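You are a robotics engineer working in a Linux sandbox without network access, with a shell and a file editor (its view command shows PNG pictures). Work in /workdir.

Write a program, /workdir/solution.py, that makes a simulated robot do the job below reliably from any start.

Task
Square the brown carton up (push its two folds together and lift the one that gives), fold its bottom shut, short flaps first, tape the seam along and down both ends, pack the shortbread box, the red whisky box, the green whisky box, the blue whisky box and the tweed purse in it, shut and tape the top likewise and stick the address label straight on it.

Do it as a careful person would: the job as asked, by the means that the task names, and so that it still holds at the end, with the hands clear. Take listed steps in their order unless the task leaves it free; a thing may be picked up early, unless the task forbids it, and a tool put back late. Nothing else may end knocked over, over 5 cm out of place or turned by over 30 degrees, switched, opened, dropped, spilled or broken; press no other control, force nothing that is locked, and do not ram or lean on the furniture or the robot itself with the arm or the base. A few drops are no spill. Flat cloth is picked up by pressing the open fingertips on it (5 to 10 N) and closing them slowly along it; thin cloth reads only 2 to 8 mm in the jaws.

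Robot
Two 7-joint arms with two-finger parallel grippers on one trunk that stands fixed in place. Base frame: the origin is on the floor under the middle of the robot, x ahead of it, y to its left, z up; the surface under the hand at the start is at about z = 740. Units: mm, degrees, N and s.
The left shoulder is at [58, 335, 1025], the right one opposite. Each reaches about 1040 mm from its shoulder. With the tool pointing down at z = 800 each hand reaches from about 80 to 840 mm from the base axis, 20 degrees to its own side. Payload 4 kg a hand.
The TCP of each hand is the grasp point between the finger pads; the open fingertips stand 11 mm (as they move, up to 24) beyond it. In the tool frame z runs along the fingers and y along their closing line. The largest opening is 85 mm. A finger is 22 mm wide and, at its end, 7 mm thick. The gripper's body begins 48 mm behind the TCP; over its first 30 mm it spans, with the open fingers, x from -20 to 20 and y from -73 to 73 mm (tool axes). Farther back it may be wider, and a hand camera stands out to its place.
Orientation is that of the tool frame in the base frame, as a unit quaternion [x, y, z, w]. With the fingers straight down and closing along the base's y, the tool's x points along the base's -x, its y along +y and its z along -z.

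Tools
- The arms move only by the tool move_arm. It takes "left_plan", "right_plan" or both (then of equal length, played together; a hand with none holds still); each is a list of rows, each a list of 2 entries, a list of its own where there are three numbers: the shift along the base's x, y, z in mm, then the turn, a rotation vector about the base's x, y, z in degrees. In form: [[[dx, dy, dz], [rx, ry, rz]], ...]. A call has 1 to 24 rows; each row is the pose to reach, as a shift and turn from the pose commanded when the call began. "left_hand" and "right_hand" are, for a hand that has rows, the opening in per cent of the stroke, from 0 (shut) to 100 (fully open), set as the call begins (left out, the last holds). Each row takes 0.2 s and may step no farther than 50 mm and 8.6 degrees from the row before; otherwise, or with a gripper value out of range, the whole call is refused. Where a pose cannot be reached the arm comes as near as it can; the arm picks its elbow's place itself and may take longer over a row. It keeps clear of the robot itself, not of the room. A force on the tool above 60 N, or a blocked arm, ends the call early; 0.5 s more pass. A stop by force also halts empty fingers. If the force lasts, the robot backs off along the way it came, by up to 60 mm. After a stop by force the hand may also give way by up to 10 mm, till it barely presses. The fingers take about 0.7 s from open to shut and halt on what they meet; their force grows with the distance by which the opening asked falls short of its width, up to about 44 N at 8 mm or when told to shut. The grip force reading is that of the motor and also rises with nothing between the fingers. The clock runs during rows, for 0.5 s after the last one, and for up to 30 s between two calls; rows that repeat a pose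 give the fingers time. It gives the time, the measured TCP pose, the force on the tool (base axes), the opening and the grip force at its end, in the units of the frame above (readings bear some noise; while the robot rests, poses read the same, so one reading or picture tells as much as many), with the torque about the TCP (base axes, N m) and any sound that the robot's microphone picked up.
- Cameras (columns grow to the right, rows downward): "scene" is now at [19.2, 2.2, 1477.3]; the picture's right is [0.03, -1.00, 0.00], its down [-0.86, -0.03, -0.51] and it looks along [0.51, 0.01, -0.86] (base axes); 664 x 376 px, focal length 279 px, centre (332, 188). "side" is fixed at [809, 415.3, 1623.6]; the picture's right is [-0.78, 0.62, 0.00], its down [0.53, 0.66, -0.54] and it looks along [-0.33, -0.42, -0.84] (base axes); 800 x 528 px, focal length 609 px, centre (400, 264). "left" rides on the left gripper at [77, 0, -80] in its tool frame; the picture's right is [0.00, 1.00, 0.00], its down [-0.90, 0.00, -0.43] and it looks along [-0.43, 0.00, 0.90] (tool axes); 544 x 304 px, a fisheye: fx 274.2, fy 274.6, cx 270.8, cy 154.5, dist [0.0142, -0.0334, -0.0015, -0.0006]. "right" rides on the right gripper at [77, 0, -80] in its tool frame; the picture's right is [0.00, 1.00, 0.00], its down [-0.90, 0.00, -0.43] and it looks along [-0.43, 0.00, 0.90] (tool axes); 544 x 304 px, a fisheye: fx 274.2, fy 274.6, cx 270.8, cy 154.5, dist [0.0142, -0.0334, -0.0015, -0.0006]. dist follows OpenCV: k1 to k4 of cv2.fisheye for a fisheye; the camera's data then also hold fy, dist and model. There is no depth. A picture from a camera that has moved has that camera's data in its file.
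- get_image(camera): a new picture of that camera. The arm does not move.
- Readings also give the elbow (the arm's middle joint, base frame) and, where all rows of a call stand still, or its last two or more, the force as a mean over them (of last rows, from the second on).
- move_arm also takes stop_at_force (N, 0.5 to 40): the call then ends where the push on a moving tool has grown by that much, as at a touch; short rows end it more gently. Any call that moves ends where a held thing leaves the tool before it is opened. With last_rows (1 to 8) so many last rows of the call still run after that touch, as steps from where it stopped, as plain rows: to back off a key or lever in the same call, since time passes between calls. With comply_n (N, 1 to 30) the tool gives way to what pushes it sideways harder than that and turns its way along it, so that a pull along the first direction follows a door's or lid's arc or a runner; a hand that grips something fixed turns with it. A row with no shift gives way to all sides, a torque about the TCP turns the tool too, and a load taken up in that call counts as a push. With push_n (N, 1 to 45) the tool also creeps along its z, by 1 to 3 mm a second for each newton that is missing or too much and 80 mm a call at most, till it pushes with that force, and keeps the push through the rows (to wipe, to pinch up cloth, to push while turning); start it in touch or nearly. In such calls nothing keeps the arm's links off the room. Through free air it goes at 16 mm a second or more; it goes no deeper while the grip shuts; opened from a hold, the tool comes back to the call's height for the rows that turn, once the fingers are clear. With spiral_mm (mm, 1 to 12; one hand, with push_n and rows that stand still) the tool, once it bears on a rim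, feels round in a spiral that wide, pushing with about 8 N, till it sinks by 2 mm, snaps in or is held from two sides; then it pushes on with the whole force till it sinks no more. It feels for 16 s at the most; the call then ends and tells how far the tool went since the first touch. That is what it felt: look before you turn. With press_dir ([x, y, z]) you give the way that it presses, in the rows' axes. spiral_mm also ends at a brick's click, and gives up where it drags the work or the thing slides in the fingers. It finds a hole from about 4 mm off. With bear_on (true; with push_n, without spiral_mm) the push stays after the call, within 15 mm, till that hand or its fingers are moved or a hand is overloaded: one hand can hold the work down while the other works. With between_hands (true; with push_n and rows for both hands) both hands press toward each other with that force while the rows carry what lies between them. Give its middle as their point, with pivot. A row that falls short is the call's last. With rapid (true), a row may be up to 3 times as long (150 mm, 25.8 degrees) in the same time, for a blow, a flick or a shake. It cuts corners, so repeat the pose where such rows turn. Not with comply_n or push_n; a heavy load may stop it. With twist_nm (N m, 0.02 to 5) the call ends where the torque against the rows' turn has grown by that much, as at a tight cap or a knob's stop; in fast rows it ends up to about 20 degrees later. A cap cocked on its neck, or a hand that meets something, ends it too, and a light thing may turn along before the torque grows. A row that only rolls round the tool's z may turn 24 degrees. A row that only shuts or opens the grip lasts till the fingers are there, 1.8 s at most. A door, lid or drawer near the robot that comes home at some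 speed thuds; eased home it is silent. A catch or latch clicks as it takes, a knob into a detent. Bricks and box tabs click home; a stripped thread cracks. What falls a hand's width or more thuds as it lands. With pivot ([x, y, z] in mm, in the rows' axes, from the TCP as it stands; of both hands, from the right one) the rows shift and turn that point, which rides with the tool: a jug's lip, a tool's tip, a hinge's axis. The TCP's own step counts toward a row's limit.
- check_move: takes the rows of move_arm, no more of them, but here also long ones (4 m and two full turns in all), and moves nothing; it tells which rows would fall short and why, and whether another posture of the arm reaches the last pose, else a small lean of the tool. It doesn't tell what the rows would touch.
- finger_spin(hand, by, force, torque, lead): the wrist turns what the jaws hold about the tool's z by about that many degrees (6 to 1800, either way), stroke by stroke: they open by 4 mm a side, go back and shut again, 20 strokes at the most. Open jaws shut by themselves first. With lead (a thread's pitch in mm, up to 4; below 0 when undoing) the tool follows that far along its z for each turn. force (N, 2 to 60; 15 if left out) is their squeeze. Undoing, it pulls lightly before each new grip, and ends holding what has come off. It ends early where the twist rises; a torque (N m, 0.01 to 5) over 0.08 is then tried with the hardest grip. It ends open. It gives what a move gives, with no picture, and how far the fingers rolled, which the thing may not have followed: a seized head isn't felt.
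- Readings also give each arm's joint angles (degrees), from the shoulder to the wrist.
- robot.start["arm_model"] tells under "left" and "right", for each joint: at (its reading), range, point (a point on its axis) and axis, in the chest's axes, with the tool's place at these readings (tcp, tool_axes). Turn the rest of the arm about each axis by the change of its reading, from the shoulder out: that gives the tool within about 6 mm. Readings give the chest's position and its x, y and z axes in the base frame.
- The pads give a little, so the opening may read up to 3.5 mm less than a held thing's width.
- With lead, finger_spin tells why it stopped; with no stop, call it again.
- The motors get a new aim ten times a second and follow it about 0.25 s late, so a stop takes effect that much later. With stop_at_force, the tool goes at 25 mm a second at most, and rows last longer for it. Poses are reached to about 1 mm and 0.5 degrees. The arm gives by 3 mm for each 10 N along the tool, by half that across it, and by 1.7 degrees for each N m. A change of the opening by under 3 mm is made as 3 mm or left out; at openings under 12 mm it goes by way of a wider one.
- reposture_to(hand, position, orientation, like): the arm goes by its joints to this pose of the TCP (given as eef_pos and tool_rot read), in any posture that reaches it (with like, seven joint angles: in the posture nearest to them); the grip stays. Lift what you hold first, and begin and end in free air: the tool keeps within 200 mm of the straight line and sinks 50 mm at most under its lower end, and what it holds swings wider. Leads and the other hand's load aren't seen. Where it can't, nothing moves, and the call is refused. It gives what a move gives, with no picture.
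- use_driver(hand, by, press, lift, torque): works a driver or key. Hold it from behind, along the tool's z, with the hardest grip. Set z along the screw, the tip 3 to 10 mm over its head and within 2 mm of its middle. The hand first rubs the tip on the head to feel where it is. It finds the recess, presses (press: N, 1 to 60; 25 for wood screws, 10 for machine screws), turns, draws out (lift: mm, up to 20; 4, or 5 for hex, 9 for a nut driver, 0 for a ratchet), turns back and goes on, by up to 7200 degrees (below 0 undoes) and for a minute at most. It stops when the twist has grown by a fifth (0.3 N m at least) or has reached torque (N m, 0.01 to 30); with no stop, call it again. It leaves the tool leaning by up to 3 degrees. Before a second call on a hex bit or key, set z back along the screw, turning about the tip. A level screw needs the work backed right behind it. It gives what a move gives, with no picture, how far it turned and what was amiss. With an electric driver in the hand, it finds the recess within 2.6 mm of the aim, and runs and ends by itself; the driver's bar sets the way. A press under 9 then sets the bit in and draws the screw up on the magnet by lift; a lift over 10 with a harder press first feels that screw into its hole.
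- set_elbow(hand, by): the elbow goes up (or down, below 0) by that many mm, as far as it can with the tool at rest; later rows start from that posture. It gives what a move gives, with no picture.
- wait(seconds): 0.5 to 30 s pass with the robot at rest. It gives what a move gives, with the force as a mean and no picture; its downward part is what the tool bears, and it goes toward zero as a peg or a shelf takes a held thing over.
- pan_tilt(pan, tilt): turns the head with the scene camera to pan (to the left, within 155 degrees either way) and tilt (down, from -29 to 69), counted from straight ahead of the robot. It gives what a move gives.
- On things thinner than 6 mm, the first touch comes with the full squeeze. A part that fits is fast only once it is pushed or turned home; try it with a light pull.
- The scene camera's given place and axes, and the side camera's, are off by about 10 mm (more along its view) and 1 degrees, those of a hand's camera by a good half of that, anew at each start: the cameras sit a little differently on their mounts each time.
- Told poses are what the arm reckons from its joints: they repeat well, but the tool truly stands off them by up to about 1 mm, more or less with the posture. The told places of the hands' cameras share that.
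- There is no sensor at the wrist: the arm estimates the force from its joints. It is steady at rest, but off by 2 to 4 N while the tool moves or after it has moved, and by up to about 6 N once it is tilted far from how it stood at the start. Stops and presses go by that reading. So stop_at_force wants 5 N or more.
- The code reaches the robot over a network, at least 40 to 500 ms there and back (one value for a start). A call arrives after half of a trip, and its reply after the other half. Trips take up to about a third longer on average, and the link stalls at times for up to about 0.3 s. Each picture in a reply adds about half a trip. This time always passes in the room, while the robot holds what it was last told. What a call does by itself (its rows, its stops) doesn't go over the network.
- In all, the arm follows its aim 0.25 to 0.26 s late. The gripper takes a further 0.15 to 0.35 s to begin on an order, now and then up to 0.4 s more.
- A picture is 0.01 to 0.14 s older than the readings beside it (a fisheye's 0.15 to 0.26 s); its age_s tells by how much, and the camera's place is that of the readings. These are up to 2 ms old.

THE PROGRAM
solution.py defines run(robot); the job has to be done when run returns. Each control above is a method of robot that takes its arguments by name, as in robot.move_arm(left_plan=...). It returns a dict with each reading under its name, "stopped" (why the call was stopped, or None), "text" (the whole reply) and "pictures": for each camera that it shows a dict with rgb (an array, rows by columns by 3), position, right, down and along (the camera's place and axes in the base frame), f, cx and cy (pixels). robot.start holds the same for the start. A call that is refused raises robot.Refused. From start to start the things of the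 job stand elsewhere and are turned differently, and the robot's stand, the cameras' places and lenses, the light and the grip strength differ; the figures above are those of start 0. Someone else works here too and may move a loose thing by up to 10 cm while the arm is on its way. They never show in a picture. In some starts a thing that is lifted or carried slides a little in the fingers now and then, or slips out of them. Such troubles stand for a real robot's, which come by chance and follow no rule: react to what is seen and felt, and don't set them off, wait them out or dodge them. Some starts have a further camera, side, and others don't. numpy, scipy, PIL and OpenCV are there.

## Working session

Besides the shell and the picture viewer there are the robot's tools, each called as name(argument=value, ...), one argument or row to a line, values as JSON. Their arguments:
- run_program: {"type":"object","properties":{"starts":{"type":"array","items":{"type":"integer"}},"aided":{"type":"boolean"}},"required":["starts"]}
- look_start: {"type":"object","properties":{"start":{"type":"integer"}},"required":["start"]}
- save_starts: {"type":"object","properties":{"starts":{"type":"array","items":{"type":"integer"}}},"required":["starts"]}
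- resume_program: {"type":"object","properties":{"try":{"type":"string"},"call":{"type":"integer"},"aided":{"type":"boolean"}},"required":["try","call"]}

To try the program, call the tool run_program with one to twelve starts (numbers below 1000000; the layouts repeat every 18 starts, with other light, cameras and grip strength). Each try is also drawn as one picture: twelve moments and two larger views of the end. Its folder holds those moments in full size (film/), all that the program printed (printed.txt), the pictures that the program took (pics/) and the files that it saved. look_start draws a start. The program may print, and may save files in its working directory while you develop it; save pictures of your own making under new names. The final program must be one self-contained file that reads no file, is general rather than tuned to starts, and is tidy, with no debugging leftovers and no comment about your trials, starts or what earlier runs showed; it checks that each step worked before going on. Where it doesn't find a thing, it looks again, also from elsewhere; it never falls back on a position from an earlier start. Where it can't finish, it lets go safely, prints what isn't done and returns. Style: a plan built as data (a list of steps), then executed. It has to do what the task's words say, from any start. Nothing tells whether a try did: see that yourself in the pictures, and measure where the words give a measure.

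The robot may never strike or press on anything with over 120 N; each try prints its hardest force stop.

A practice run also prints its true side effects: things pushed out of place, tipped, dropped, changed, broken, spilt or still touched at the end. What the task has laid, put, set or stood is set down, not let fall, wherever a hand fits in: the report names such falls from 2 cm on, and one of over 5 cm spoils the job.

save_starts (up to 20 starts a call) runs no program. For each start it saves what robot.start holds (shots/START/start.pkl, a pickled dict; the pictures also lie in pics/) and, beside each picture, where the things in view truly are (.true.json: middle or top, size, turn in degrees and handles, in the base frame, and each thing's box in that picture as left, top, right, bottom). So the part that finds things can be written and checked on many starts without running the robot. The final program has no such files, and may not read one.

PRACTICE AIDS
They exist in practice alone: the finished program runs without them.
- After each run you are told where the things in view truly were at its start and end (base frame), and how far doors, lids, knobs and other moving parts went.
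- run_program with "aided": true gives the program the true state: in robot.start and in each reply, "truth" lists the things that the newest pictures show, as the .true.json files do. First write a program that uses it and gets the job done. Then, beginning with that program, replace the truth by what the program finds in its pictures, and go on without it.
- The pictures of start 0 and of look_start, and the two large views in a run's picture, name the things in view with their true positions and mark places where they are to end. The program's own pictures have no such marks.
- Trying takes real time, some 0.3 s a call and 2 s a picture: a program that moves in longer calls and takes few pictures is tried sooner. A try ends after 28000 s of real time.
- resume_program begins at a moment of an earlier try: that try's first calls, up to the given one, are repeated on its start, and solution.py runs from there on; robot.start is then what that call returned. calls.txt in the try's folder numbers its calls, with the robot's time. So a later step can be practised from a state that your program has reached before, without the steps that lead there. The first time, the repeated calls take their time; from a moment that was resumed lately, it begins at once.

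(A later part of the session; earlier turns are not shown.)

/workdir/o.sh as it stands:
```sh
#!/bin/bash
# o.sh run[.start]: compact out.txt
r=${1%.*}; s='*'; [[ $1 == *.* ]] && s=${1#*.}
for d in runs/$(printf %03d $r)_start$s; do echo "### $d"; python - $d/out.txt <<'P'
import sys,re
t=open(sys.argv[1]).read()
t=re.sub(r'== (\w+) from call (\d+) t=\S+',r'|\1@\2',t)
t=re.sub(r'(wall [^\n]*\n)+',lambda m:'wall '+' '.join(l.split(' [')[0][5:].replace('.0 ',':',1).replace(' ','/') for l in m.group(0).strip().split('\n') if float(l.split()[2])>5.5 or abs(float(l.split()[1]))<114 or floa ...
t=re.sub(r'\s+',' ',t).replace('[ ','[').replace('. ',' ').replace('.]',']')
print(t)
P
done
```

run_program(
  starts=[2,4,5,7,8,9,10,11],
  aided=true,
)

```text
start 2: the program ran to its end; ended at 1375 s after 772 calls; force stops 0; side effects: none; picture: runs/063_start2/film.png
truly, at the start (base frame, mm): brown carton middle [503.0, 200.0, 742.0], turned -87.0 degrees; shortbread box middle [741.0, 212.0, 758.0], turned 91.0 degrees; brown carton inside top [458.0, 198.0, 818.0], turned -87.0 degrees; whisky box middle [379.0, 404.0, 758.0], turned -88.0 degrees; whisky box middle [448.0, 408.0, 758.0], turned -86.0 degrees; whisky box middle [706.0, 312.0, 758.0], turned 17.0 degrees; tweed purse middle [761.0, 431.0, 752.0], turned -17.0 degrees; address label middle [770.0, -147.0, 815.0], turned -87.0 degrees; red connector middle [457.0, 547.0, 748.0], turned -177.0 degrees; white connector middle [407.0, 545.0, 748.0], turned -177.0 degrees; blue connector middle [507.0, 550.0, 748.0], turned -177.0 degrees; brown carton back bottom flap middle [421.0, 46.0, 751.0], turned to 0.0 degrees (shut 90.0, open 0.0); yellow connector middle [359.0, 543.0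, 748.0], turned -177.0 degrees; brown carton right bottom flap middle [427.0, 11.0, 744.0], turned to -0.0 degrees (shut 90.0, open 0.0); brown carton back wall middle [510.0, 51.0, 751.0], turned to 178.0 degrees (shut 90.0, open 0.0); brown carton right wall middle [512.0, 15.0, 744.0], turned to 2.0 degrees (shut 90.0, open 0.0)
truly, at the end (base frame, mm): address label middle [770.0, -147.0, 815.0], turned -87.0 degrees; brown carton left top flap middle [438.0, 391.0, 839.0], turned to 89.9 degrees (shut 90.0, open 0.0); brown carton back top flap middle [463.0, 308.0, 843.0], turned to 90.2 degrees (shut 90.0, open 0.0); brown carton left wall middle [410.0, 417.0, 792.0], turned to 87.5 degrees (shut 90.0, open 0.0); brown carton front top flap middle [514.0, 366.0, 843.0], turned to 90.2 degrees (shut 90.0, open 0.0); brown carton back wall middle [435.0, 281.0, 792.0], turned to 92.5 degrees (shut 90.0, open 0.0); brown carton right top flap middle [538.0, 283.0, 839.0], turned to 89.9 degrees (shut 90.0, open 0.0); cask lid middle [453.0, -465.0, 757.0], turned 93.0 degrees; oak stave middle [568.0, -388.0, 815.0], turned 3.0 degrees; oak stave middle [570.0, -425.0, 815.0], turned 3.0 degrees; oak stave middle [566.0, -351.0, 815.0], turned 3.0 degrees; marked tap stave middle [571.0, -462.0, 815.0], turned 3.0 degrees; small hoop middle [447.0, -318.0, 747.0], turned 93.0 degrees; yellow connector middle [359.0, 543.0, 748.0], turned -177.0 degrees; oak stave middle [564.0, -314.0, 815.0], turned 3.0 degrees; white connector middle [407.0, 545.0, 748.0], turned -177.0 degrees
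truly, parts that move: brown carton back bottom flap turns from 90 (shut) to 0 (open) degrees: 0 at the start, 0 to 90.3 on the way, 90 at the end; brown carton right bottom flap turns from 90 (shut) to 0 (open) degrees: -0 at the start, -0 to 146.6 on the way, 89.7 at the end; brown carton back wall turns from 90 (shut) to 0 (open) degrees: 178 at the start, 45 to 178 on the way, 92.5 at the end; brown carton right wall turns from 90 (shut) to 0 (open) degrees: 2 at the start, 2 to 135 on the way, 87.5 at the end; brown carton front bottom flap turns from 90 (shut) to 0 (open) degrees: 0 at the start, 0 to 90.3 on the way, 90 at the end; brown carton front top flap turns from 90 (shut) to 0 (open) degrees: 0 at the start, -57.7 to 90.3 on the way, 90.2 at the end; brown carton left top flap turns from 90 (shut) to 0 (open) degrees: 0 at the start, 0 to 90 on the way, 89.9 at the end; brown carton back top flap turns from 90 (shut) to 0 (open) degrees: 0 at the start, -56.9 to 90.3 on the way, 90.2 at the end
FAILED label

start 4: the program ran to its end; ended at 340 s after 188 calls; force stops 1, the hardest at 68 N; side effects: none; picture: runs/063_start4/film.png
truly, at the start (base frame, mm): brown carton middle [480.0, 131.0, 742.0], turned 4.0 degrees; shortbread box middle [680.0, 500.0, 758.0], turned -70.0 degrees; brown carton inside top [483.0, 87.0, 818.0], turned 4.0 degrees; whisky box middle [317.0, 423.0, 758.0], turned -78.0 degrees; whisky box middle [405.0, 397.0, 758.0], turned -74.0 degrees; whisky box middle [504.0, 387.0, 758.0], turned -80.0 degrees; tweed purse middle [592.0, 363.0, 752.0], turned -105.0 degrees; address label middle [765.0, -155.0, 815.0], turned -64.0 degrees; brown carton left bottom flap middle [450.0, 44.0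, 748.0], turned to 0.0 degrees (shut 90.0, open 0.0); blue connector middle [454.0, 547.0, 748.0], turned -176.0 degrees; brown carton left wall middle [445.0, 129.0, 748.0], turned to 2.0 degrees (shut 90.0, open 0.0); red connector middle [404.0, 544.0, 748.0], turned -176.0 degrees; brown carton front bottom flap middle [485.0, 43.0, 742.0], turned to 0.0 degrees (shut 90.0, open 0.0); white connector middle [354.0, 540.0, 748.0], turned -176.0 degrees; brown carton left top flap middle [439.0, 214.0, 748.0], turned to 0.0 degrees (shut 90.0, open 0.0); yellow connector middle [307.0, 537.0, 748.0], turned -176.0 degrees
truly, at the end (base frame, mm): brown carton middle [443.0, 90.0, 742.0], turned -71.0 degrees; shortbread box middle [680.0, 500.0, 758.0], turned -70.0 degrees; brown carton inside top [401.0, 76.0, 818.0], turned -71.0 degrees; whisky box middle [317.0, 423.0, 758.0], turned -78.0 degrees; whisky box middle [405.0, 397.0, 758.0], turned -74.0 degrees; whisky box middle [504.0, 387.0, 758.0], turned -80.0 degrees; tweed purse middle [592.0, 363.0, 752.0], turned -105.0 degrees; address label middle [765.0, -155.0, 815.0], turned -64.0 degrees; oak stave middle [533.0, -389.0, 815.0], turned 4.0 degrees; oak stave middle [530.0, -352.0, 815.0], turned 4.0 degrees; oak stave middle [535.0, -426.0, 815.0], turned 4.0 degrees; marked tap stave middle [538.0, -463.0, 815.0], turned 4.0 degrees; oak stave middle [528.0, -316.0, 815.0], turned 4.0 degrees; cask lid middle [419.0, -469.0, 757.0], turned 94.0 degrees; small hoop middle [412.0, -326.0, 747.0], turned 93.0 degrees; oak stave middle [525.0, -279.0, 815.0], turned 4.0 degrees
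truly, parts that move: brown carton left bottom flap turns from 90 (shut) to 0 (open) degrees: 0 at the start, 0 to 0 on the way, 0 at the end; brown carton left wall turns from 90 (shut) to 0 (open) degrees: 2 at the start, 2 to 2 on the way, 2 at the end; brown carton front bottom flap turns from 90 (shut) to 0 (open) degrees: 0 at the start, 0 to 0.3 on the way, 0.3 at the end; brown carton left top flap turns from 90 (shut) to 0 (open) degrees: 0 at the start, -0.4 to 0.4 on the way, -0.4 at the end; brown carton front top flap turns from 90 (shut) to 0 (open) degrees: 0 at the start, 0 to 0.2 on the way, 0.2 at the end; brown carton back top flap turns from 90 (shut) to 0 (open) degrees: 0 at the start, 0 to 0.5 on the way, 0.2 at the end; brown carton right top flap turns from 90 (shut) to 0 (open) degrees: -0 at the start, -0.1 to -0 on the way, 0 at the end; brown carton back wall turns from 90 (shut) to 0 (open) degrees: 178 at the start, 178 to 178 on the way, 178 at the end
FAILED square

start 5: the program ran to its end; ended at 1390 s after 711 calls; force stops 0; side effects: none; picture: runs/063_start5/film.png
truly, at the start (base frame, mm): brown carton middle [451.0, 76.0, 742.0], turned -94.0 degrees; shortbread box middle [559.0, 239.0, 758.0], turned -25.0 degrees; brown carton inside top [407.0, 79.0, 818.0], turned -94.0 degrees; whisky box middle [352.0, 294.0, 758.0], turned -94.0 degrees; whisky box middle [422.0, 289.0, 758.0], turned -92.0 degrees; whisky box middle [638.0, 70.0, 758.0], turned -131.0 degrees; tweed purse middle [674.0, 221.0, 752.0], turned -114.0 degrees; address label middle [675.0, -300.0, 815.0], turned -94.0 degrees; blue connector middle [497.0, 423.0, 748.0], turned 176.0 degrees; red connector middle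 [447.0, 426.0, 748.0], turned 176.0 degrees; white connector middle [398.0, 430.0, 748.0], turned 176.0 degrees; yellow connector middle [350.0, 433.0, 748.0], turned 176.0 degrees; brown carton back wall middle [441.0, -73.0, 751.0], turned to 178.0 degrees (shut 90.0, open 0.0); brown carton right wall middle [438.0, -109.0, 744.0], turned to 2.0 degrees (shut 90.0, open 0.0); brown carton back top flap middle [529.0, -80.0, 751.0], turned to 0.0 degrees (shut 90.0, open 0.0); red tape gun middle [456.0, -265.0, 769.0], turned -4.0 degrees
truly, at the end (base frame, mm): shortbread box middle [457.0, 269.0, 765.0], turned -137.0 degrees; brown carton inside top [511.0, 214.0, 748.0], turned -47.0 degrees; whisky box middle [502.0, 222.0, 761.0], turned 44.0 degrees; whisky box middle [537.0, 184.0, 765.0], turned 43.0 degrees; whisky box middle [489.0, 237.0, 799.0], turned 43.0 degrees; tweed purse middle [530.0, 195.0, 794.0], turned 44.0 degrees; address label middle [484.0, 186.0, 845.0], turned 43.0 degrees; oak stave middle [454.0, -405.0, 815.0], turned -4.0 degrees; oak stave middle [451.0, -442.0, 815.0], turned -4.0 degrees; oak stave middle [448.0, -479.0, 815.0], turned -4.0 degrees; brown carton left top flap middle [464.0, 266.0, 839.0], turned to 89.9 degrees (shut 90.0, open 0.0); oak stave middle [446.0, -515.0, 815.0], turned -4.0 degrees; brown carton left wall middle [436.0, 293.0, 792.0], turned to 87.5 degrees (shut 90.0, open 0.0); oak stave middle [517.0, -409.0, 815.0], turned -4.0 degrees; oak stave middle [443.0, -552.0, 815.0], turned -4.0 degrees; oak stave middle [515.0, -446.0, 815.0], turned -4.0 degrees
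truly, parts that move: brown carton back wall turns from 90 (shut) to 0 (open) degrees: 178 at the start, 45 to 178 on the way, 92.5 at the end; brown carton right wall turns from 90 (shut) to 0 (open) degrees: 2 at the start, 2 to 135 on the way, 87.5 at the end; brown carton back top flap turns from 90 (shut) to 0 (open) degrees: 0 at the start, -62.8 to 90.3 on the way, 90.2 at the end; brown carton back bottom flap turns from 90 (shut) to 0 (open) degrees: 0 at the start, -0.1 to 90.3 on the way, 90 at the end; brown carton right bottom flap turns from 90 (shut) to 0 (open) degrees: -0 at the start, -0 to 149.1 on the way, 89.7 at the end; brown carton front bottom flap turns from 90 (shut) to 0 (open) degrees: 0 at the start, -0.1 to 90.3 on the way, 90 at the end; brown carton left bottom flap turns from 90 (shut) to 0 (open) degrees: 0 at the start, 0 to 148.4 on the way, 89.7 at the end; brown carton left wall turns from 90 (shut) to 0 (open) degrees: 2 at the start, 2 to 97.1 on the way, 87.5 at the end

start 7: the program ran to its end; ended at 1455 s after 764 calls; force stops 0; side effects: none; picture: runs/063_start7/film.png
truly, at the start (base frame, mm): brown carton middle [506.0, -77.0, 742.0], turned -122.0 degrees; shortbread box middle [630.0, 142.0, 758.0], turned -91.0 degrees; brown carton inside top [468.0, -54.0, 818.0], turned -122.0 degrees; whisky box middle [406.0, 213.0, 758.0], turned -94.0 degrees; whisky box middle [519.0, 160.0, 758.0], turned -128.0 degrees; whisky box middle [711.0, 135.0, 758.0], turned 67.0 degrees; tweed purse middle [738.0, -56.0, 752.0], turned -144.0 degrees; address label middle [778.0, -406.0, 815.0], turned -106.0 degrees; brown carton back top flap middle [503.0, -252.0, 751.0], turned to 0.0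 degrees (shut 90.0, open 0.0); brown carton right top flap middle [481.0, -279.0, 744.0], turned to -0.0 degrees (shut 90.0, open 0.0); brown carton back wall middle [427.0, -205.0, 751.0], turned to 178.0 degrees (shut 90.0, open 0.0); brown carton right wall middle [409.0, -235.0, 744.0], turned to 2.0 degrees (shut 90.0, open 0.0); red tape gun middle [488.0, -399.0, 769.0], turned -5.0 degrees; brown carton back bottom flap middle [352.0, -158.0, 751.0], turned to 0.0 degrees (shut 90.0, open 0.0); red connector middle [504.0, 308.0, 748.0], turned 175.0 degrees; blue connector middle [554.0, 303.0, 748.0], turned 175.0 degrees
truly, at the end (base frame, mm): brown carton middle [571.0, 164.0, 792.0], turned -47.0 degrees; shortbread box middle [461.0, 165.0, 765.0], turned 44.0 degrees; brown carton inside top [515.0, 111.0, 748.0], turned -47.0 degrees; whisky box middle [506.0, 119.0, 761.0], turned 43.0 degrees; whisky box middle [543.0, 82.0, 765.0], turned -137.0 degrees; whisky box middle [492.0, 134.0, 799.0], turned -136.0 degrees; tweed purse middle [534.0, 91.0, 794.0], turned -137.0 degrees; address label middle [490.0, 86.0, 845.0], turned 43.0 degrees; oak stave middle [492.0, -523.0, 815.0], turned -5.0 degrees; oak stave middle [489.0, -560.0, 815.0], turned -5.0 degrees; yellow connector middle [407.0, 317.0, 748.0], turned 175.0 degrees; brown carton left top flap middle [468.0, 164.0, 839.0], turned to 89.8 degrees (shut 90.0, open 0.0); red tape gun middle [495.0, -398.0, 769.0], turned -4.0 degrees; white connector middle [454.0, 313.0, 748.0], turned 175.0 degrees; oak stave middle [486.0, -597.0, 815.0], turned -5.0 degrees; small hoop middle [373.0, -548.0, 747.0], turned 85.0 degrees
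truly, parts that move: brown carton back top flap turns from 90 (shut) to 0 (open) degrees: 0 at the start, -58.9 to 90.3 on the way, 90.2 at the end; brown carton right top flap turns from 90 (shut) to 0 (open) degrees: -0 at the start, -0 to 90.4 on the way, 89.8 at the end; brown carton back wall turns from 90 (shut) to 0 (open) degrees: 178 at the start, 45 to 178 on the way, 92.3 at the end; brown carton right wall turns from 90 (shut) to 0 (open) degrees: 2 at the start, 2 to 135 on the way, 87.7 at the end; brown carton back bottom flap turns from 90 (shut) to 0 (open) degrees: 0 at the start, 0 to 90.3 on the way, 90 at the end; brown carton front top flap turns from 90 (shut) to 0 (open) degrees: 0 at the start, -54.2 to 90.3 on the way, 90.1 at the end; brown carton right bottom flap turns from 90 (shut) to 0 (open) degrees: -0 at the start, -0 to 149.4 on the way, 89.7 at the end; brown carton front bottom flap turns from 90 (shut) to 0 (open) degrees: 0 at the start, 0 to 90.3 on the way, 90 at the end

start 8: the program ran to its end; ended at 1316 s after 702 calls; force stops 0; side effects: none; picture: runs/063_start8/film.png
truly, at the start (base frame, mm): shortbread box middle [706.0, -25.0, 758.0], turned -172.0 degrees; brown carton inside top [465.0, 93.0, 818.0], turned -111.0 degrees; whisky box middle [372.0, 222.0, 758.0], turned 84.0 degrees; whisky box middle [474.0, 318.0, 758.0], turned -120.0 degrees; whisky box middle [642.0, 304.0, 758.0], turned -123.0 degrees; tweed purse middle [772.0, 371.0, 752.0], turned 23.0 degrees; address label middle [796.0, -270.0, 815.0], turned -91.0 degrees; brown carton back bottom flap middle [370.0, -31.0, 751.0], turned to 0.0 degrees (shut 90.0, open 0.0); brown carton right bottom flap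 middle [362.0, -65.0, 744.0], turned to -0.0 degrees (shut 90.0, open 0.0); brown carton back wall middle [453.0, -63.0, 751.0], turned to 178.0 degrees (shut 90.0, open 0.0); brown carton right wall middle [441.0, -96.0, 744.0], turned to 2.0 degrees (shut 90.0, open 0.0); brown carton back top flap middle [536.0, -94.0, 751.0], turned to 0.0 degrees (shut 90.0, open 0.0); brown carton front bottom flap middle [423.0, 109.0, 742.0], turned to 0.0 degrees (shut 90.0, open 0.0); brown carton right top flap middle [520.0, -126.0, 744.0], turned to -0.0 degrees (shut 90.0, open 0.0); yellow connector middle [431.0, 467.0, 748.0], turned 174.0 degrees; brown carton left bottom flap middle [440.0, 140.0, 748.0], turned to 0.0 degrees (shut 90.0, open 0.0)
truly, at the end (base frame, mm): shortbread box middle [461.0, 312.0, 765.0], turned -134.0 degrees; brown carton inside top [516.0, 256.0, 748.0], turned -45.0 degrees; whisky box middle [507.0, 266.0, 761.0], turned -134.0 degrees; whisky box middle [541.0, 227.0, 765.0], turned 44.0 degrees; whisky box middle [492.0, 279.0, 799.0], turned 46.0 degrees; tweed purse middle [535.0, 241.0, 794.0], turned -136.0 degrees; address label middle [493.0, 231.0, 845.0], turned 44.0 degrees; brown carton left top flap middle [467.0, 307.0, 839.0], turned to 89.8 degrees (shut 90.0, open 0.0); brown carton left wall middle [439.0, 333.0, 792.0], turned to 87.5 degrees (shut 90.0, open 0.0); oak stave middle [502.0, -411.0, 815.0], turned -6.0 degrees; oak stave middle [498.0, -448.0, 815.0], turned -6.0 degrees; oak stave middle [506.0, -374.0, 815.0], turned -6.0 degrees; oak stave middle [495.0, -484.0, 815.0], turned -6.0 degrees; oak stave middle [491.0, -521.0, 815.0], turned -6.0 degrees; brown carton back top flap middle [493.0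, 225.0, 843.0], turned to 90.2 degrees (shut 90.0, open 0.0); small hoop middle [386.0, -397.0, 747.0], turned 84.0 degrees
truly, parts that move: brown carton back bottom flap turns from 90 (shut) to 0 (open) degrees: 0 at the start, 0 to 90.3 on the way, 90 at the end; brown carton right bottom flap turns from 90 (shut) to 0 (open) degrees: -0 at the start, -0 to 149.6 on the way, 89.7 at the end; brown carton back wall turns from 90 (shut) to 0 (open) degrees: 178 at the start, 45 to 178 on the way, 92.5 at the end; brown carton right wall turns from 90 (shut) to 0 (open) degrees: 2 at the start, 2 to 135 on the way, 87.5 at the end; brown carton back top flap turns from 90 (shut) to 0 (open) degrees: 0 at the start, -59 to 90.3 on the way, 90.2 at the end; brown carton front bottom flap turns from 90 (shut) to 0 (open) degrees: 0 at the start, 0 to 90.3 on the way, 90 at the end; brown carton right top flap turns from 90 (shut) to 0 (open) degrees: -0 at the start, -0 to 90.3 on the way, 89.8 at the end; brown carton left bottom flap turns from 90 (shut) to 0 (open) degrees: 0 at the start, 0 to 148.8 on the way, 89.7 at the end

start 9: the program ran to its end; ended at 864 s after 401 calls; force stops 1, the hardest at 60 N; side effects: none; picture: runs/063_start9/film.png
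truly, at the start (base frame, mm): brown carton middle [559.0, 115.0, 742.0], turned -94.0 degrees; shortbread box middle [816.0, 100.0, 758.0], turned -112.0 degrees; brown carton inside top [515.0, 118.0, 818.0], turned -94.0 degrees; whisky box middle [459.0, 332.0, 758.0], turned -94.0 degrees; whisky box middle [529.0, 328.0, 758.0], turned -92.0 degrees; whisky box middle [668.0, 284.0, 758.0], turned 28.0 degrees; tweed purse middle [803.0, 240.0, 752.0], turned 94.0 degrees; address label middle [786.0, -260.0, 815.0], turned -94.0 degrees; white connector middle [503.0, 469.0, 748.0], turned 176.0 degrees; red connector middle [553.0, 465.0, 748.0], turned 176.0 degrees; yellow connector middle [455.0, 472.0, 748.0], turned 176.0 degrees; blue connector middle [603.0, 462.0, 748.0], turned 176.0 degrees; brown carton back bottom flap middle [461.0, -29.0, 751.0], turned to 0.0 degrees (shut 90.0, open 0.0); brown carton right bottom flap middle [463.0, -64.0, 744.0], turned to -0.0 degrees (shut 90.0, open 0.0); brown carton left bottom flap middle [477.0, 156.0, 748.0], turned to 0.0 degrees (shut 90.0, open 0.0); brown carton left wall middle [561.0, 150.0, 748.0], turned to 2.0 degrees (shut 90.0, open 0.0)
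truly, at the end (base frame, mm): brown carton middle [509.0, 185.0, 792.0], turned -2.0 degrees; shortbread box middle [836.0, 90.0, 758.0], turned -111.0 degrees; whisky box middle [459.0, 332.0, 758.0], turned -94.0 degrees; whisky box middle [527.0, 297.0, 758.0], turned -92.0 degrees; whisky box middle [669.0, 291.0, 758.0], turned 23.0 degrees; tweed purse middle [803.0, 240.0, 752.0], turned 94.0 degrees; address label middle [786.0, -260.0, 815.0], turned -94.0 degrees; brown carton front top flap middle [510.0, 208.0, 874.0], turned to -36.3 degrees (shut 90.0, open 0.0); small hoop middle [446.0, -394.0, 747.0], turned 86.0 degrees; oak stave middle [562.0, -403.0, 815.0], turned -4.0 degrees; oak stave middle [560.0, -439.0, 815.0], turned -4.0 degrees; oak stave middle [565.0, -366.0, 815.0], turned -4.0 degrees; brown carton left top flap middle [397.0, 113.0, 877.0], turned to 0.1 degrees (shut 90.0, open 0.0); oak stave middle [558.0, -476.0, 815.0], turned -4.0 degrees; yellow connector middle [455.0, 472.0, 748.0], turned 176.0 degrees; oak stave middle [555.0, -513.0, 815.0], turned -4.0 degrees
truly, parts that move: brown carton back bottom flap turns from 90 (shut) to 0 (open) degrees: 0 at the start, 0 to 90.3 on the way, 90.2 at the end; brown carton right bottom flap turns from 90 (shut) to 0 (open) degrees: -0 at the start, -0 to 149 on the way, 90 at the end; brown carton left bottom flap turns from 90 (shut) to 0 (open) degrees: 0 at the start, 0 to 149.2 on the way, 90 at the end; brown carton left wall turns from 90 (shut) to 0 (open) degrees: 2 at the start, 2 to 97.3 on the way, 87.5 at the end; brown carton back wall turns from 90 (shut) to 0 (open) degrees: 178 at the start, 45 to 178 on the way, 92.5 at the end; brown carton right wall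 turns from 90 (shut) to 0 (open) degrees: 2 at the start, 2 to 135 on the way, 87.5 at the end; brown carton front bottom flap turns from 90 (shut) to 0 (open) degrees: 0 at the start, 0 to 90.3 on the way, 90.3 at the end; brown carton back top flap turns from 90 (shut) to 0 (open) degrees: 0 at the start, -42.1 to 1.3 on the way, -21.6 at the end
FAILED pack1

start 10: the program ran to its end; ended at 1376 s after 694 calls; force stops 0; side effects: none; picture: runs/063_start10/film.png
truly, at the start (base frame, mm): brown carton middle [389.0, 147.0, 742.0], turned -91.0 degrees; shortbread box middle [490.0, 382.0, 758.0], turned 77.0 degrees; brown carton inside top [344.0, 148.0, 818.0], turned -91.0 degrees; whisky box middle [327.0, 381.0, 758.0], turned -165.0 degrees; whisky box middle [626.0, 224.0, 758.0], turned 68.0 degrees; whisky box middle [419.0, 356.0, 758.0], turned -93.0 degrees; tweed purse middle [648.0, 407.0, 752.0], turned 45.0 degrees; address label middle [631.0, -218.0, 815.0], turned -91.0 degrees; brown carton back wall middle [385.0, -3.0, 751.0], turned to 178.0 degrees (shut 90.0, open 0.0); brown carton back bottom flap middle [297.0, -1.0, 751.0], turned to 0.0 degrees (shut 90.0, open 0.0); brown carton back top flap middle [474.0, -5.0, 751.0], turned to 0.0 degrees (shut 90.0, open 0.0); blue connector middle [417.0, 496.0, 748.0], turned 179.0 degrees; red tape gun middle [410.0, -193.0, 769.0], turned -1.0 degrees; red connector middle [367.0, 497.0, 748.0], turned 179.0 degrees; white connector middle [317.0, 498.0, 748.0], turned 179.0 degrees; brown carton front bottom flap middle [300.0, 149.0, 742.0], turned to 0.0 degrees (shut 90.0, open 0.0)
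truly, at the end (base frame, mm): brown carton middle [507.0, 336.0, 792.0], turned -46.0 degrees; shortbread box middle [397.0, 338.0, 765.0], turned -135.0 degrees; brown carton inside top [451.0, 283.0, 748.0], turned -46.0 degrees; whisky box middle [441.0, 291.0, 761.0], turned 45.0 degrees; whisky box middle [478.0, 255.0, 765.0], turned 44.0 degrees; whisky box middle [429.0, 307.0, 799.0], turned 45.0 degrees; tweed purse middle [470.0, 264.0, 794.0], turned -134.0 degrees; address label middle [427.0, 257.0, 845.0], turned 43.0 degrees; brown carton left top flap middle [403.0, 335.0, 839.0], turned to 89.8 degrees (shut 90.0, open 0.0); oak stave middle [413.0, -407.0, 815.0], turned -1.0 degrees; oak stave middle [414.0, -370.0, 815.0], turned -1.0 degrees; oak stave middle [412.0, -444.0, 815.0], turned -1.0 degrees; oak stave middle [415.0, -333.0, 815.0], turned -1.0 degrees; oak stave middle [412.0, -481.0, 815.0], turned -1.0 degrees; brown carton left wall middle [376.0, 361.0, 792.0], turned to 87.5 degrees (shut 90.0, open 0.0); brown carton front top flap middle [479.0, 310.0, 843.0], turned to 90.1 degrees (shut 90.0, open 0.0)
truly, parts that move: brown carton back wall turns from 90 (shut) to 0 (open) degrees: 178 at the start, 45 to 178 on the way, 92.5 at the end; brown carton back bottom flap turns from 90 (shut) to 0 (open) degrees: 0 at the start, 0 to 90.3 on the way, 90 at the end; brown carton back top flap turns from 90 (shut) to 0 (open) degrees: 0 at the start, -59.3 to 90.3 on the way, 90.2 at the end; brown carton front bottom flap turns from 90 (shut) to 0 (open) degrees: 0 at the start, -0.2 to 90.3 on the way, 90 at the end; brown carton front top flap turns from 90 (shut) to 0 (open) degrees: 0 at the start, -55.6 to 90.3 on the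 way, 90.1 at the end; brown carton left top flap turns from 90 (shut) to 0 (open) degrees: 0 at the start, 0 to 92.9 on the way, 89.8 at the end; brown carton left bottom flap turns from 90 (shut) to 0 (open) degrees: 0 at the start, 0 to 149.5 on the way, 89.7 at the end; brown carton right bottom flap turns from 90 (shut) to 0 (open) degrees: -0 at the start, -0 to 146.4 on the way, 89.7 at the end

start 11: the program ran to its end; ended at 1535 s after 775 calls; force stops 0; side effects: none; picture: runs/063_start11/film.png
truly, at the start (base frame, mm): brown carton middle [479.0, 141.0, 742.0], turned -90.0 degrees; shortbread box middle [685.0, 18.0, 758.0], turned -166.0 degrees; brown carton inside top [435.0, 141.0, 818.0], turned -90.0 degrees; whisky box middle [340.0, 303.0, 758.0], turned -85.0 degrees; whisky box middle [424.0, 339.0, 758.0], turned -84.0 degrees; whisky box middle [491.0, 332.0, 758.0], turned -94.0 degrees; tweed purse middle [683.0, 195.0, 752.0], turned -112.0 degrees; address label middle [739.0, -281.0, 815.0], turned -70.0 degrees; brown carton back bottom flap middle [390.0, -9.0, 751.0], turned to 0.0 degrees (shut 90.0, open 0.0); blue connector middle [487.0, 476.0, 748.0], turned -178.0 degrees; brown carton back wall middle [479.0, -9.0, 751.0], turned to 178.0 degrees (shut 90.0, open 0.0); red connector middle [437.0, 474.0, 748.0], turned -178.0 degrees; brown carton left top flap middle [564.0, 176.0, 748.0], turned to 0.0 degrees (shut 90.0, open 0.0); brown carton left wall middle [479.0, 176.0, 748.0], turned to 2.0 degrees (shut 90.0, open 0.0); white connector middle [387.0, 473.0, 748.0], turned -178.0 degrees; brown carton front bottom flap middle [390.0, 141.0, 742.0], turned to 0.0 degrees (shut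 90.0, open 0.0)
truly, at the end (base frame, mm): address label middle [739.0, -281.0, 815.0], turned -70.0 degrees; brown carton left top flap middle [441.0, 326.0, 839.0], turned to 89.9 degrees (shut 90.0, open 0.0); brown carton left wall middle [413.0, 352.0, 792.0], turned to 87.6 degrees (shut 90.0, open 0.0); brown carton back top flap middle [467.0, 244.0, 843.0], turned to 90.2 degrees (shut 90.0, open 0.0); brown carton front top flap middle [517.0, 302.0, 843.0], turned to 90.2 degrees (shut 90.0, open 0.0); oak stave middle [526.0, -389.0, 815.0], turned 2.0 degrees; oak stave middle [527.0, -426.0, 815.0], turned 2.0 degrees; oak stave middle [525.0, -352.0, 815.0], turned 2.0 degrees; oak stave middle [528.0, -463.0, 815.0], turned 2.0 degrees; yellow connector middle [339.0, 472.0, 748.0], turned -178.0 degrees; small hoop middle [409.0, -391.0, 747.0], turned 92.0 degrees; white connector middle [387.0, 473.0, 748.0], turned -178.0 degrees; oak stave middle [529.0, -500.0, 815.0], turned 2.0 degrees; red connector middle [437.0, 474.0, 748.0], turned -178.0 degrees; marked tap stave middle [530.0, -537.0, 815.0], turned 2.0 degrees; brown carton back wall middle [439.0, 217.0, 792.0], turned to 92.4 degrees (shut 90.0, open 0.0)
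truly, parts that move: brown carton back bottom flap turns from 90 (shut) to 0 (open) degrees: 0 at the start, 0 to 90.3 on the way, 90 at the end; brown carton back wall turns from 90 (shut) to 0 (open) degrees: 178 at the start, 45 to 178 on the way, 92.4 at the end; brown carton left top flap turns from 90 (shut) to 0 (open) degrees: 0 at the start, 0 to 95.8 on the way, 89.9 at the end; brown carton left wall turns from 90 (shut) to 0 (open) degrees: 2 at the start, 2 to 97.7 on the way, 87.6 at the end; brown carton front bottom flap turns from 90 (shut) to 0 (open) degrees: 0 at the start, 0 to 90.3 on the way, 90 at the end; brown carton left bottom flap turns from 90 (shut) to 0 (open) degrees: 0 at the start, 0 to 148.5 on the way, 89.7 at the end; brown carton back top flap turns from 90 (shut) to 0 (open) degrees: 0 at the start, -52.4 to 90.3 on the way, 90.2 at the end; brown carton right bottom flap turns from 90 (shut) to 0 (open) degrees: -0 at the start, -0 to 148.9 on the way, 89.9 at the end
FAILED label
```

```bash
cd /workdir
./o.sh 63 | sed -E 's/grip [0-9. ]+//g'
```

```text
### runs/063_start10
 |survey@0 LIKE 1 [-4 5 5 1 -4 2 10] |square@41 [75 carton 93% by 12,-22,0 err 0,3,0] |bottomup@75 LIKE 84 [0 3 -0 -1 -4 1 6] |short1@94 flaps [88 98] |crease@113 flaps [97 96] |lengthwise@129 place (195, 115, 12) 8 LIKE 137 [4 -1 7 -2 -1 -2 3] |long1@166 [169 carton 93% by -1,2,0 err -5,-1,0] LIKE 172 [8 -0 9 0 -0 0 1] flaps [53 95] |tape1@183 LIKE 201 [16 -8 28 -1 -15 -22 1] held [0.2 -2.5 0.2] 88 LIKE 208 [15 -0 15 0 0 -0 -0] LIKE 210 [3 -1 6 -1 -0 2 3] held [-0.1 -0.4 -0.4] 87 wall 116:6.2/0.0 -113:5.7/0.0 [-118.6 -51.1] [-7.3 -1.4 -6.3] 22.1 tape [16 17 17 20 21 20 20 21 21 22 21 21 22 22 21 22 7 6] |onside@267 |upright@286 |spread@305 flaps [84 96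] |pack1@324 shortbread 48 |pack2@355 red 76 |pack3@385 green 61 |pack4@414 [420 blue whisky box 86% by -8,25,-1 err 0,0,0] blue 94 |pack5@444 tweed 89 |shut2@473 LIKE 480 [3 -2 7 -2 -0 4 3] LIKE 481 [4 -1 7 -2 -0 3 2] flaps [31 96] |place2@502 place (195, 65, 12) 1 |tape2@521 LIKE 540 [15 -7 26 -1 -13 -20 2] LIKE 541 [14 -8 25 -1 -13 -20 3] held [1.7 -3.1 0.3] 78 held [0 0.3 -0 ] 77 wall 116:7.1/0.0 -119:7.2/0.0 [-123.5 -51.5] [-5.4 -1.4 -5 ] 22.1 tape [12 12 12 19 19 21 20 21 21 21 21 22 22 22 22 22 12 10] |place3@604 |label@623 LIKE 651 [4 1 7 -2 1 -0 2] LIKE 654 [3 -2 6 -2 1 2 -6] |check3@686 label [-2.5 -35.7 0 ] -0.7815083865082215 |END@694 
### runs/063_start11
 |survey@0 LIKE 24 [2 -1 6 -2 -4 -3 2] LIKE 27 [0 1 0 -1 8 -0 -7] |square@37 |bottomup@86 LIKE 94 [0 3 -1 -1 -4 1 7] |short1@104 flaps [92 94] |crease@123 flaps [92 88] |lengthwise@138 place (155, -55, 20) 22 |long1@179 flaps [64 97] |tape1@197 held [0 -1.7 -1.4] 61 held [-0.6 -2.5 -1.8] 60 held [-0.4 -15.3 -2.2] 44 held [-13.1 -8.3 0.3] 21 held [-48.9 -13.1 -0.1] 4 held [0.4 -0.2 0.1] 83 wall 116:5.7/0.0 -122:5.6/0.0 [-125.5 -48.1] [1.9 0.8 -2.7] 22.1 LIKE 272 [2 0 4 -1 6 -3 -6] tape [15 15 15 22 21 23 21 22 22 22 21 22 22 22 22 22 3 2] !! 276 ['check_tape:941'] tape1: the tape does not cover the seam and both ends held [-1.6 -3.3 3 ] 52 held [-1.5 -4.4 2.8] 51 held [0.1 -16.6 1 ] 42 held [-21.2 -8.3 -0.2] 17 held [-48 -10 -0.1] 11 held [2.6 0.3 0.1] 87 wall 113:4.9/0.7 -116:6.0/0.7 [-119.9 -48.2] [0.6 0.1 -3.1] 23.1 tape [15 15 15 21 21 23 21 22 22 22 22 22 22 22 22 20 4 3] |onside@359 |upright@379 |spread@399 flaps [79 91] |pack1@418 shortbread 68 |pack2@450 red 78 |pack3@480 green 57 |pack4@509 blue 92 |pack5@540 tweed 91 |shut2@570 LIKE 583 [4 -0 6 -1 0 2 2] flaps [37 90] |place2@599 place (175, -5, 12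) 22 |tape2@617 LIKE 633 [12 -4 24 -0 -15 -16 2] held [-0.5 -0.3 -1.1] 61 held [-0.8 -2 -1.2] 60 held [-0.8 -15.2 -1.4] 54 held [-5.2 -11.5 0.8] 34 held [-46.4 -14.2 -0.1] 9 held [-0.2 -0.6 -0.2] 81 wall 119:6.8/0.0 -119:7.8/0.3 [-119.4 -47.9] [0.3 -0.2 -4.2] 23.5 LIKE 689 [1 1 1 -1 8 0 -8] tape [14 14 15 21 20 21 21 21 22 22 22 22 22 22 22 23 9 9] |place3@694 |label@711 !! 731 ['take_label:1516', 'move:313'] label: the right hand fell short !! 742 ['take_label:1516', 'move:313'] label: the right hand fell short !! 753 ['take_label:1516', 'move:313'] label: the right hand fell short !! 764 ['take_label:1516', 'move:313'] label: the right hand fell short LIKE 772 [3 -1 6 -2 -0 3 2] 
### runs/063_start2
 |survey@0 LIKE 1 [-4 5 5 1 -4 2 10] LIKE 29 [2 -1 6 -2 -4 -2 2] |square@42 [76 carton 86% by 4,-28,0 err -2,3,1] |bottomup@76 |short1@95 flaps [93 97] |crease@114 flaps [97 93] |lengthwise@129 place (135, 55, 5) 18 |long1@165 [168 carton 94% by -2,3,0 err -5,0,0] LIKE 173 [3 -2 6 -1 -4 -2 4] flaps [52 93] |tape1@182 held [0.2 -5.3 -0.9] 85 held [0.2 -0.2 -0.2] 82 wall 116:6.4/0.0 -113:5.6/0.0 [-116.6 -50.4] [-10 -1.9 -2.7] 22.0 !! 246 ['return_gun:1347', 'move:313'] tape1: stopped in row 13 (right hand): the held thing left the tool; the commanded pose is now the measured one [269 tape gun 92% by -130,31,75 err 1,1,0] held [0.6 -4.5 -1 ] 75 held [0.6 -4.8 -1.1] 74 held [0.7 -6.3 -1.1] 73 held [-16.4 -6 -0 ] 18 held [-44.6 -15.2 -0 ] 2 held [-0.2 -0.1 0.1] 82 wall 116:6.1/0.0 -113:6.4/0.0 [-118.2 -50.3] [-11 -2.3 -3.1] 22.4 LIKE 342 [-4 5 5 2 -4 2 10] tape [21 21 20 20 21 21 21 21 21 21 21 21 22 22 22 22 4 2] |onside@345 |upright@365 [368 carton 73% by 0,5,-1 err 1,5,-1] |spread@382 flaps [77 93] |pack1@402 shortbread 59 |pack2@433 red 78 |pack3@463 green 50 |pack4@492 blue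 96 |pack5@522 tweed 95 |shut2@557 LIKE 563 [3 -1 7 -2 -0 3 3] flaps [33 95] |place2@584 place (135, 55, 5) 18 |tape2@603 held [0.3 -4.4 -0.4] 72 held [0.3 -4.7 -0.4] 72 held [0.3 -16.6 -0.4] 58 held [-17.6 -6.1 -0 ] 13 held [-43.7 -15.9 -0.1] 2 held [-0 0.2 -0.1] 82 wall 113:6.6/1.2 -116:6.9/0.0 [-120.9 -51.3] [-10.8 -3.4 -3.7] 22.0 LIKE 687 [-11 -1 -11 1 1 0 -1] LIKE 688 [-4 5 5 2 -4 2 10] tape [19 19 22 19 20 20 21 21 21 21 21 22 21 22 22 23 7 7] |place3@691 |label@710 LIKE 718 [-5 5 5 1 -4 2 10] !! 731 ['take_label:1516', 'move:313'] label: the right hand fell short !! 742 ['take_label:1516', 'move:313'] label: the right hand fell short !! 753 ['take_label:1516', 'move:313'] label: the right hand fell short !! 764 ['take_label:1516', 'move:313'] label: the right hand fell short 
### runs/063_start4
 |survey@0 LIKE 1 [-4 5 5 2 -4 2 10] LIKE 31 [1 -0 8 -1 -8 -2 1] LIKE 35 [4 0 6 -2 -0 2 1] |square@44 !! 84 ['square_up:1106', 'move:313'] square: the right hand fell short !! 97 ['square_up:1106', 'move:313'] square: the right hand fell short !! 110 ['square_up:1105', 'move:313'] square: stopped in row 3 (right hand): the force on the tool passed its limit at 68 N (the readings are from after the stop); the commanded pose is now the measured one [181 carton 38% by 12,-17,-88 err 5,-20,89] !! 181 ['check_square:907', 'find_carton:824'] square: the carton is not to be seen 
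### runs/063_start5
 |survey@0 LIKE 1 [-4 5 5 1 -4 2 10] |square@40 LIKE 49 [0 1 1 -1 -6 -0 7] |bottomup@78 |short1@97 LIKE 104 [5 -0 7 -2 -1 0 3] flaps [86 96] |crease@115 flaps [92 94] |lengthwise@130 place (175, 5, 20) 2 |long1@169 flaps [50 86] |tape1@186 LIKE 204 [13 -3 26 -0 -15 -17 3] held [-1.1 -3.5 -1 ] 64 held [-1.2 -3.9 -1.3] 65 held [0.2 -15.7 -1.6] 41 held [-2.1 -3.1 -0.7] 55 held [-49.5 -14 -0.2] 2 held [1.2 0.8 0.3] 89 wall 116:1.9/0.8 -122:6.1/0.0 [-124.5 -46 ] [-9 -3.5 -1.3] 22.4 tape [14 15 16 20 21 21 21 21 21 21 21 21 22 22 22 24 5 3] |onside@266 LIKE 272 [0 2 -1 -1 7 -1 -6] |upright@288 |spread@307 flaps [81 92] |pack1@325 shortbread 49 |pack2@357 red 61 |pack3@389 green 54 |pack4@420 blue 99 |pack5@451 tweed 94 |shut2@480 flaps [34 88] |place2@509 place (175, 125, 4) 20 |tape2@528 LIKE 547 [20 -17 38 -1 -20 -34 3] LIKE 548 [17 -13 32 -1 -15 -28 2] LIKE 549 [15 -10 27 -1 -12 -23 1] LIKE 551 [13 -13 26 -1 -14 -24 4] LIKE 552 [18 -14 33 -1 -16 -29 2] LIKE 553 [15 -10 27 -1 -12 -24 1] !! 553 ['tape_ready:1384', 'travel:430'] tape2: the right arm finds no way LIKE 560 [20 -17 38 -1 -20 -34 3] LIKE 561 [18 -14 33 -1 -16 -29 2] LIKE 562 [15 -10 26 -1 -12 -23 1] held [-0.4 -3 -2.1] 81 held [0.1 -0.3 -0.2] 84 wall 116:6.1/0.3 -116:5.2/0.8 [-118.3 -50 ] [-7 -2.3 -1.8] 23.1 LIKE 623 [1 2 0 -2 8 0 -6] tape [13 13 14 20 20 20 21 21 21 21 21 21 21 22 22 22 9 8] |place3@625 |label@642 |check3@702 label [-4.4 -38.2 0 ] -0.25294150153388273 |END@711 
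### runs/063_start7
 |survey@0 |square@36 |bottomup@82 |short1@102 flaps [80 90] |crease@121 LIKE 126 [3 -1 6 -1 -3 -1 4] flaps [94 92] |lengthwise@136 place (155, 65, 20) 21 |long1@174 flaps [63 94] |tape1@191 held [0.2 -0.6 -0.8] 57 held [0 -1.4 -0.8] 57 held [1 -14.8 -1.8] 42 held [-11.3 -6.4 0.3] 19 held [-45.1 -15.2 -0 ] 3 held [-0.3 -0.5 -0.1] 85 wall 113:5.7/0.8 -113:6.4/0.8 [-116.7 -47.4] [-8.5 -0.3 -1.5] 23.2 LIKE 265 [1 3 -1 -1 6 -1 -4] tape [19 19 20 22 21 22 22 22 22 22 22 22 22 22 22 23 8 6] |onside@282 |upright@300 |spread@318 flaps [81 92] |pack1@336 shortbread 72 |pack2@369 red 78 |pack3@400 green 56 |pack4@429 blue 96 |pack5@460 tweed 89 |shut2@490 LIKE 497 [4 0 6 -2 1 -2 2] flaps [36 95] |place2@519 place (175, 90, 12) 24 |tape2@537 LIKE 555 [1 -5 10 -2 -3 8 4] LIKE 557 [1 -1 4 -1 -30 -0 32] held [-8.2 -2.7 1.5] 56 held [-8.4 -6.2 1.1] 63 held [-8.1 -17.6 0.4] 55 held [-9.6 -6.8 -0.2] 61 held [-41.3 -12.5 -0.9] 3 LIKE 568 [2 2 1 -2 9 0 -7] !! 578 ['tape_ready:1389'] tape2: the gun has slid in the fingers held [-0.5 -4.4 -0.4] 66 held [-0.6 -6 -0.5] 66 held [-0.7 -7.2 -0.6] 66 held [-7.2 -7.7 1.2] 38 held [-44.8 -14.8 -0 ] 2 held [-0.2 -1.4 -0.2] 87 wall 119:4.4/1.2 -122:5.6/0.4 [-124.4 -45 ] [-7.6 0.3 -3.7] 22.8 LIKE 646 [2 2 1 -2 -6 0 8] LIKE 663 [1 -6 10 -2 8 5 -16] tape [14 15 15 21 21 21 22 21 21 22 22 22 23 22 22 23 15 13] |place3@666 |label@684 LIKE 690 [-5 5 5 1 -4 2 10] LIKE 698 [1 3 7 2 -1 1 6] |check3@747 label [-0.4 -34.6 0 ] -0.08509240377679816 |END@756 
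### runs/063_start8
 |survey@0 LIKE 16 [2 -2 7 -2 -3 -4 2] LIKE 26 [2 -2 7 -2 -4 -4 2] |square@39 |bottomup@85 |short1@104 [107 carton 95% by -3,-1,2 err 1,-8,0] flaps [82 96] |crease@123 flaps [97 95] |lengthwise@138 place (155, -55, 20) 22 |long1@176 [179 carton 95% by -1,1,0 err -4,-2,0] flaps [56 93] |tape1@193 LIKE 198 [-8 0 -7 -0 -0 -0 0] held [-6.9 -4.7 0.8] 61 held [-7.1 -5 0.6] 62 held [-6.8 -6.1 0.3] 60 held [-7.6 -5 0.3] 62 held [-41 -3.7 -0.2] 10 held [0.8 0.1 0.3] 83 wall 113:5.3/0.8 -116:4.9/0.8 [-117.9 -48 ] [-6 0.3 -3.4] 23.2 tape [18 18 19 20 20 20 21 21 21 21 21 21 21 21 21 20 5 3] |onside@276 |upright@295 |spread@313 flaps [82 96] |pack1@330 shortbread 47 |pack2@362 red 77 |pack3@395 green 54 |pack4@424 blue 96 |pack5@454 [460 tweed purse 79% by 0,0,0 err 5,3,1] [467 tweed purse 79% by -1,0,0 err 4,3,0] tweed 94 |shut2@484 flaps [34 93] |place2@514 place (175, -5, 12) 23 |tape2@532 LIKE 550 [14 -3 25 -0 -15 -17 1] held [-7.3 -4.3 0.1] 62 held [-7.3 -5.2 -0 ] 61 held [-6.8 -17.4 -0.6] 46 held [-17.7 -8.3 1.3] 33 held [-44.7 -13 -0.2] 3 held [0 -0.7 0.1] 66 held [-0 -1.6 -0 ] 68 held [0.7 -18 -0.8] 41 held [-15.8 -6.6 -0.1] 16 held [-44.7 -12.2 0 ] 5 wall 116:5.3/0.8 -116:6.4/0.8 [-119.6 -49.6] [-6.2 -0.1 -1.9] 23.2 tape [14 15 15 20 20 20 21 21 21 21 21 21 21 21 21 22 7 6] |place3@614 |label@631 |check3@693 label [-1.7 -34.1 0 ] -0.6862450859065348 |END@701 
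### runs/063_start9
 |survey@0 |square@39 LIKE 46 [1 1 2 -1 -6 1 7] |bottomup@73 LIKE 79 [1 2 0 -2 -5 -1 6] |short1@93 flaps [92 96] |crease@111 flaps [95 93] |lengthwise@126 place (135, 30, 12) 21 |long1@163 [166 carton 85% by 2,3,-1 err -6,0,0] flaps [65 94] |tape1@180 !! 193 ['take_gun:1332', 'move:313'] tape1: stopped in row 18 (right hand): the held thing left the tool; the commanded pose is now the measured one [198 tape gun 83% by -63,1,-53 err -1,0,0] held [-0.1 -1.3 -0.3] 73 held [-0 -2.5 -0.5] 73 held [0.5 -15.2 -1.2] 55 held [-8.4 -11.7 1 ] 31 held [-41.4 -15.8 -0.4] 3 held [0.4 0.4 -0.3] 71 held [0.1 -2.1 -0.4] 71 held [0.2 -15.5 -0.9] 62 held [-8 -11.2 1.4] 32 held [-44.9 -15.2 0 ] 4 wall 119:5.7/0.0 -119:7.4/0.0 [-124.9 -42.2] [-6.5 0.3 -2.3] 22.0 tape [21 21 23 21 22 21 21 21 21 21 21 21 22 21 22 22 4 3] |onside@270 |upright@292 [295 carton 75% by -3,-5,-1 err -1,-6,-1] [304 carton 72% by 0,1,0 err 1,-4,0] |spread@311 flaps [81 95] |pack1@330 [333 carton 96% by -1,-17,0 err 0,0,0] !! 345 ['take_thing:1474'] pack1: the fingers have missed the shortbread box !! 362 ['take_thing:1471', 'grip:282'] pack1: stopped in row 1 (left hand): the force on the tool passed its limit at 60 N (the readings are from after the stop); the commanded pose is now the measured one !! 378 ['take_thing:1474'] pack1: the fingers have missed the shortbread box !! 393 ['take_thing:1474'] pack1: the fingers have missed the shortbread box 
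```

```bash
cd /workdir && cat lg.sh; sed -n 1516p solution.py; sed -n 1105,1106p solution.py; ./lg.sh 63.11 711 735 330; ./lg.sh 63.2 722 732 330
```

```text
#!/bin/bash
# lg.sh run[.start] from_call to_call [width] [goods]
r=${1%.*}; s='*'; [[ $1 == *.* ]] && s=${1#*.}
if [ -z "$5" ]; then f='s/ [swt]\[[^ ]*//g; s/ [BFLR][bt]-?[0-9]+//g; s/ [BR]w[0-9]+//g'; elif [ $5 = g ]; then f='s/ G\[[^ ]*//g; s/ [BFLR][btw]-?[0-9]+//g'; else f='s/ [swtG]\[[^ ]*//g'; fi
awk -v a=$2 -v b=$3 '$1>=a && $1<=b && $1 ~ /^[0-9]+$/' runs/$(printf %03d $r)_start$s/log.txt | sed -E "s/ q .*//; $f" | cut -c1-${4:-170}
        self.move(right=ready, step=15)
        self.move(stop(-117, 6, 10), lifter(266, 10, -4))
        self.move([stop(-117, 6), stop(-106, 6)], [lifter(266, 1, -4), lifter(256, 1, -4)], step=5)
711 l588,366,848 F-2,-2,1 w85 r400,178,845 F0,0,-2 w85 C[544,329,792]y-45t90 
715 l330,400,1080 F0,0,1 w85 r400,178,845 F0,0,-3 w85 C[544,329,792]y-45t90 Lw88 
716 l330,400,1080 F-1,0,1 w85 r399,171,840 F0,0,-2 w85 C[544,329,792]y-45t90 
717 l330,400,1080 F-1,1,1 w85 r597,-185,965 F-1,0,-1 w85 C[544,329,792]y-45t90 G[507,-211,769]y-11t0 
718 l330,400,1080 F0,0,1 w85 r329,-400,1080 F0,0,-2 w85 C[544,329,792]y-45t90 Lw88 
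725 l330,400,1080 F0,1,1 w85 r330,-400,1080 F0,0,-2 w24 C[544,329,792]y-45t90 Lw88 
726 l330,400,1080 F0,2,1 w85 r565,-242,952 F0,2,1 w24 C[544,329,792]y-45t90 G[507,-211,769]y-11t0 
727 l330,400,1080 F0,2,1 w85 r638,-235,892 F0,0,2 w24 C[544,329,792]y-45t90 G[507,-211,769]y-11t0 
731 l329,400,1080 F1,1,1 w85 r644,-231,845 F-3,5,44 w23 C[544,329,792]y-45t90 G[508,-207,773]y-11t9 
732 l329,400,1080 F1,1,1 w85 r644,-232,845 F-2,6,43 w23 C[544,329,792]y-45t90 G[508,-208,772]y-10t9 
733 l330,400,1080 F1,1,1 w85 r641,-238,976 F0,2,1 w24 C[544,329,792]y-45t90 G[507,-213,769]y-10t0 
725 l330,400,1080 F-2,1,1 w85 r330,-400,1080 F0,0,0 w24 Lw88 
726 l330,400,1080 F-1,1,0 w85 r573,-247,1045 F2,-2,0 w24 
727 l330,400,1080 F0,2,1 w85 r656,-112,892 F5,-6,-2 w24 G[649,-22,769]y-102t0 
731 l329,400,1080 F0,2,0 w85 r663,-112,845 F0,-10,35 w22 G[652,-21,769]y-102t0 
732 l329,400,1080 F0,2,0 w85 r663,-112,844 F0,-10,34 w22 G[652,-21,769]y-102t0 
```

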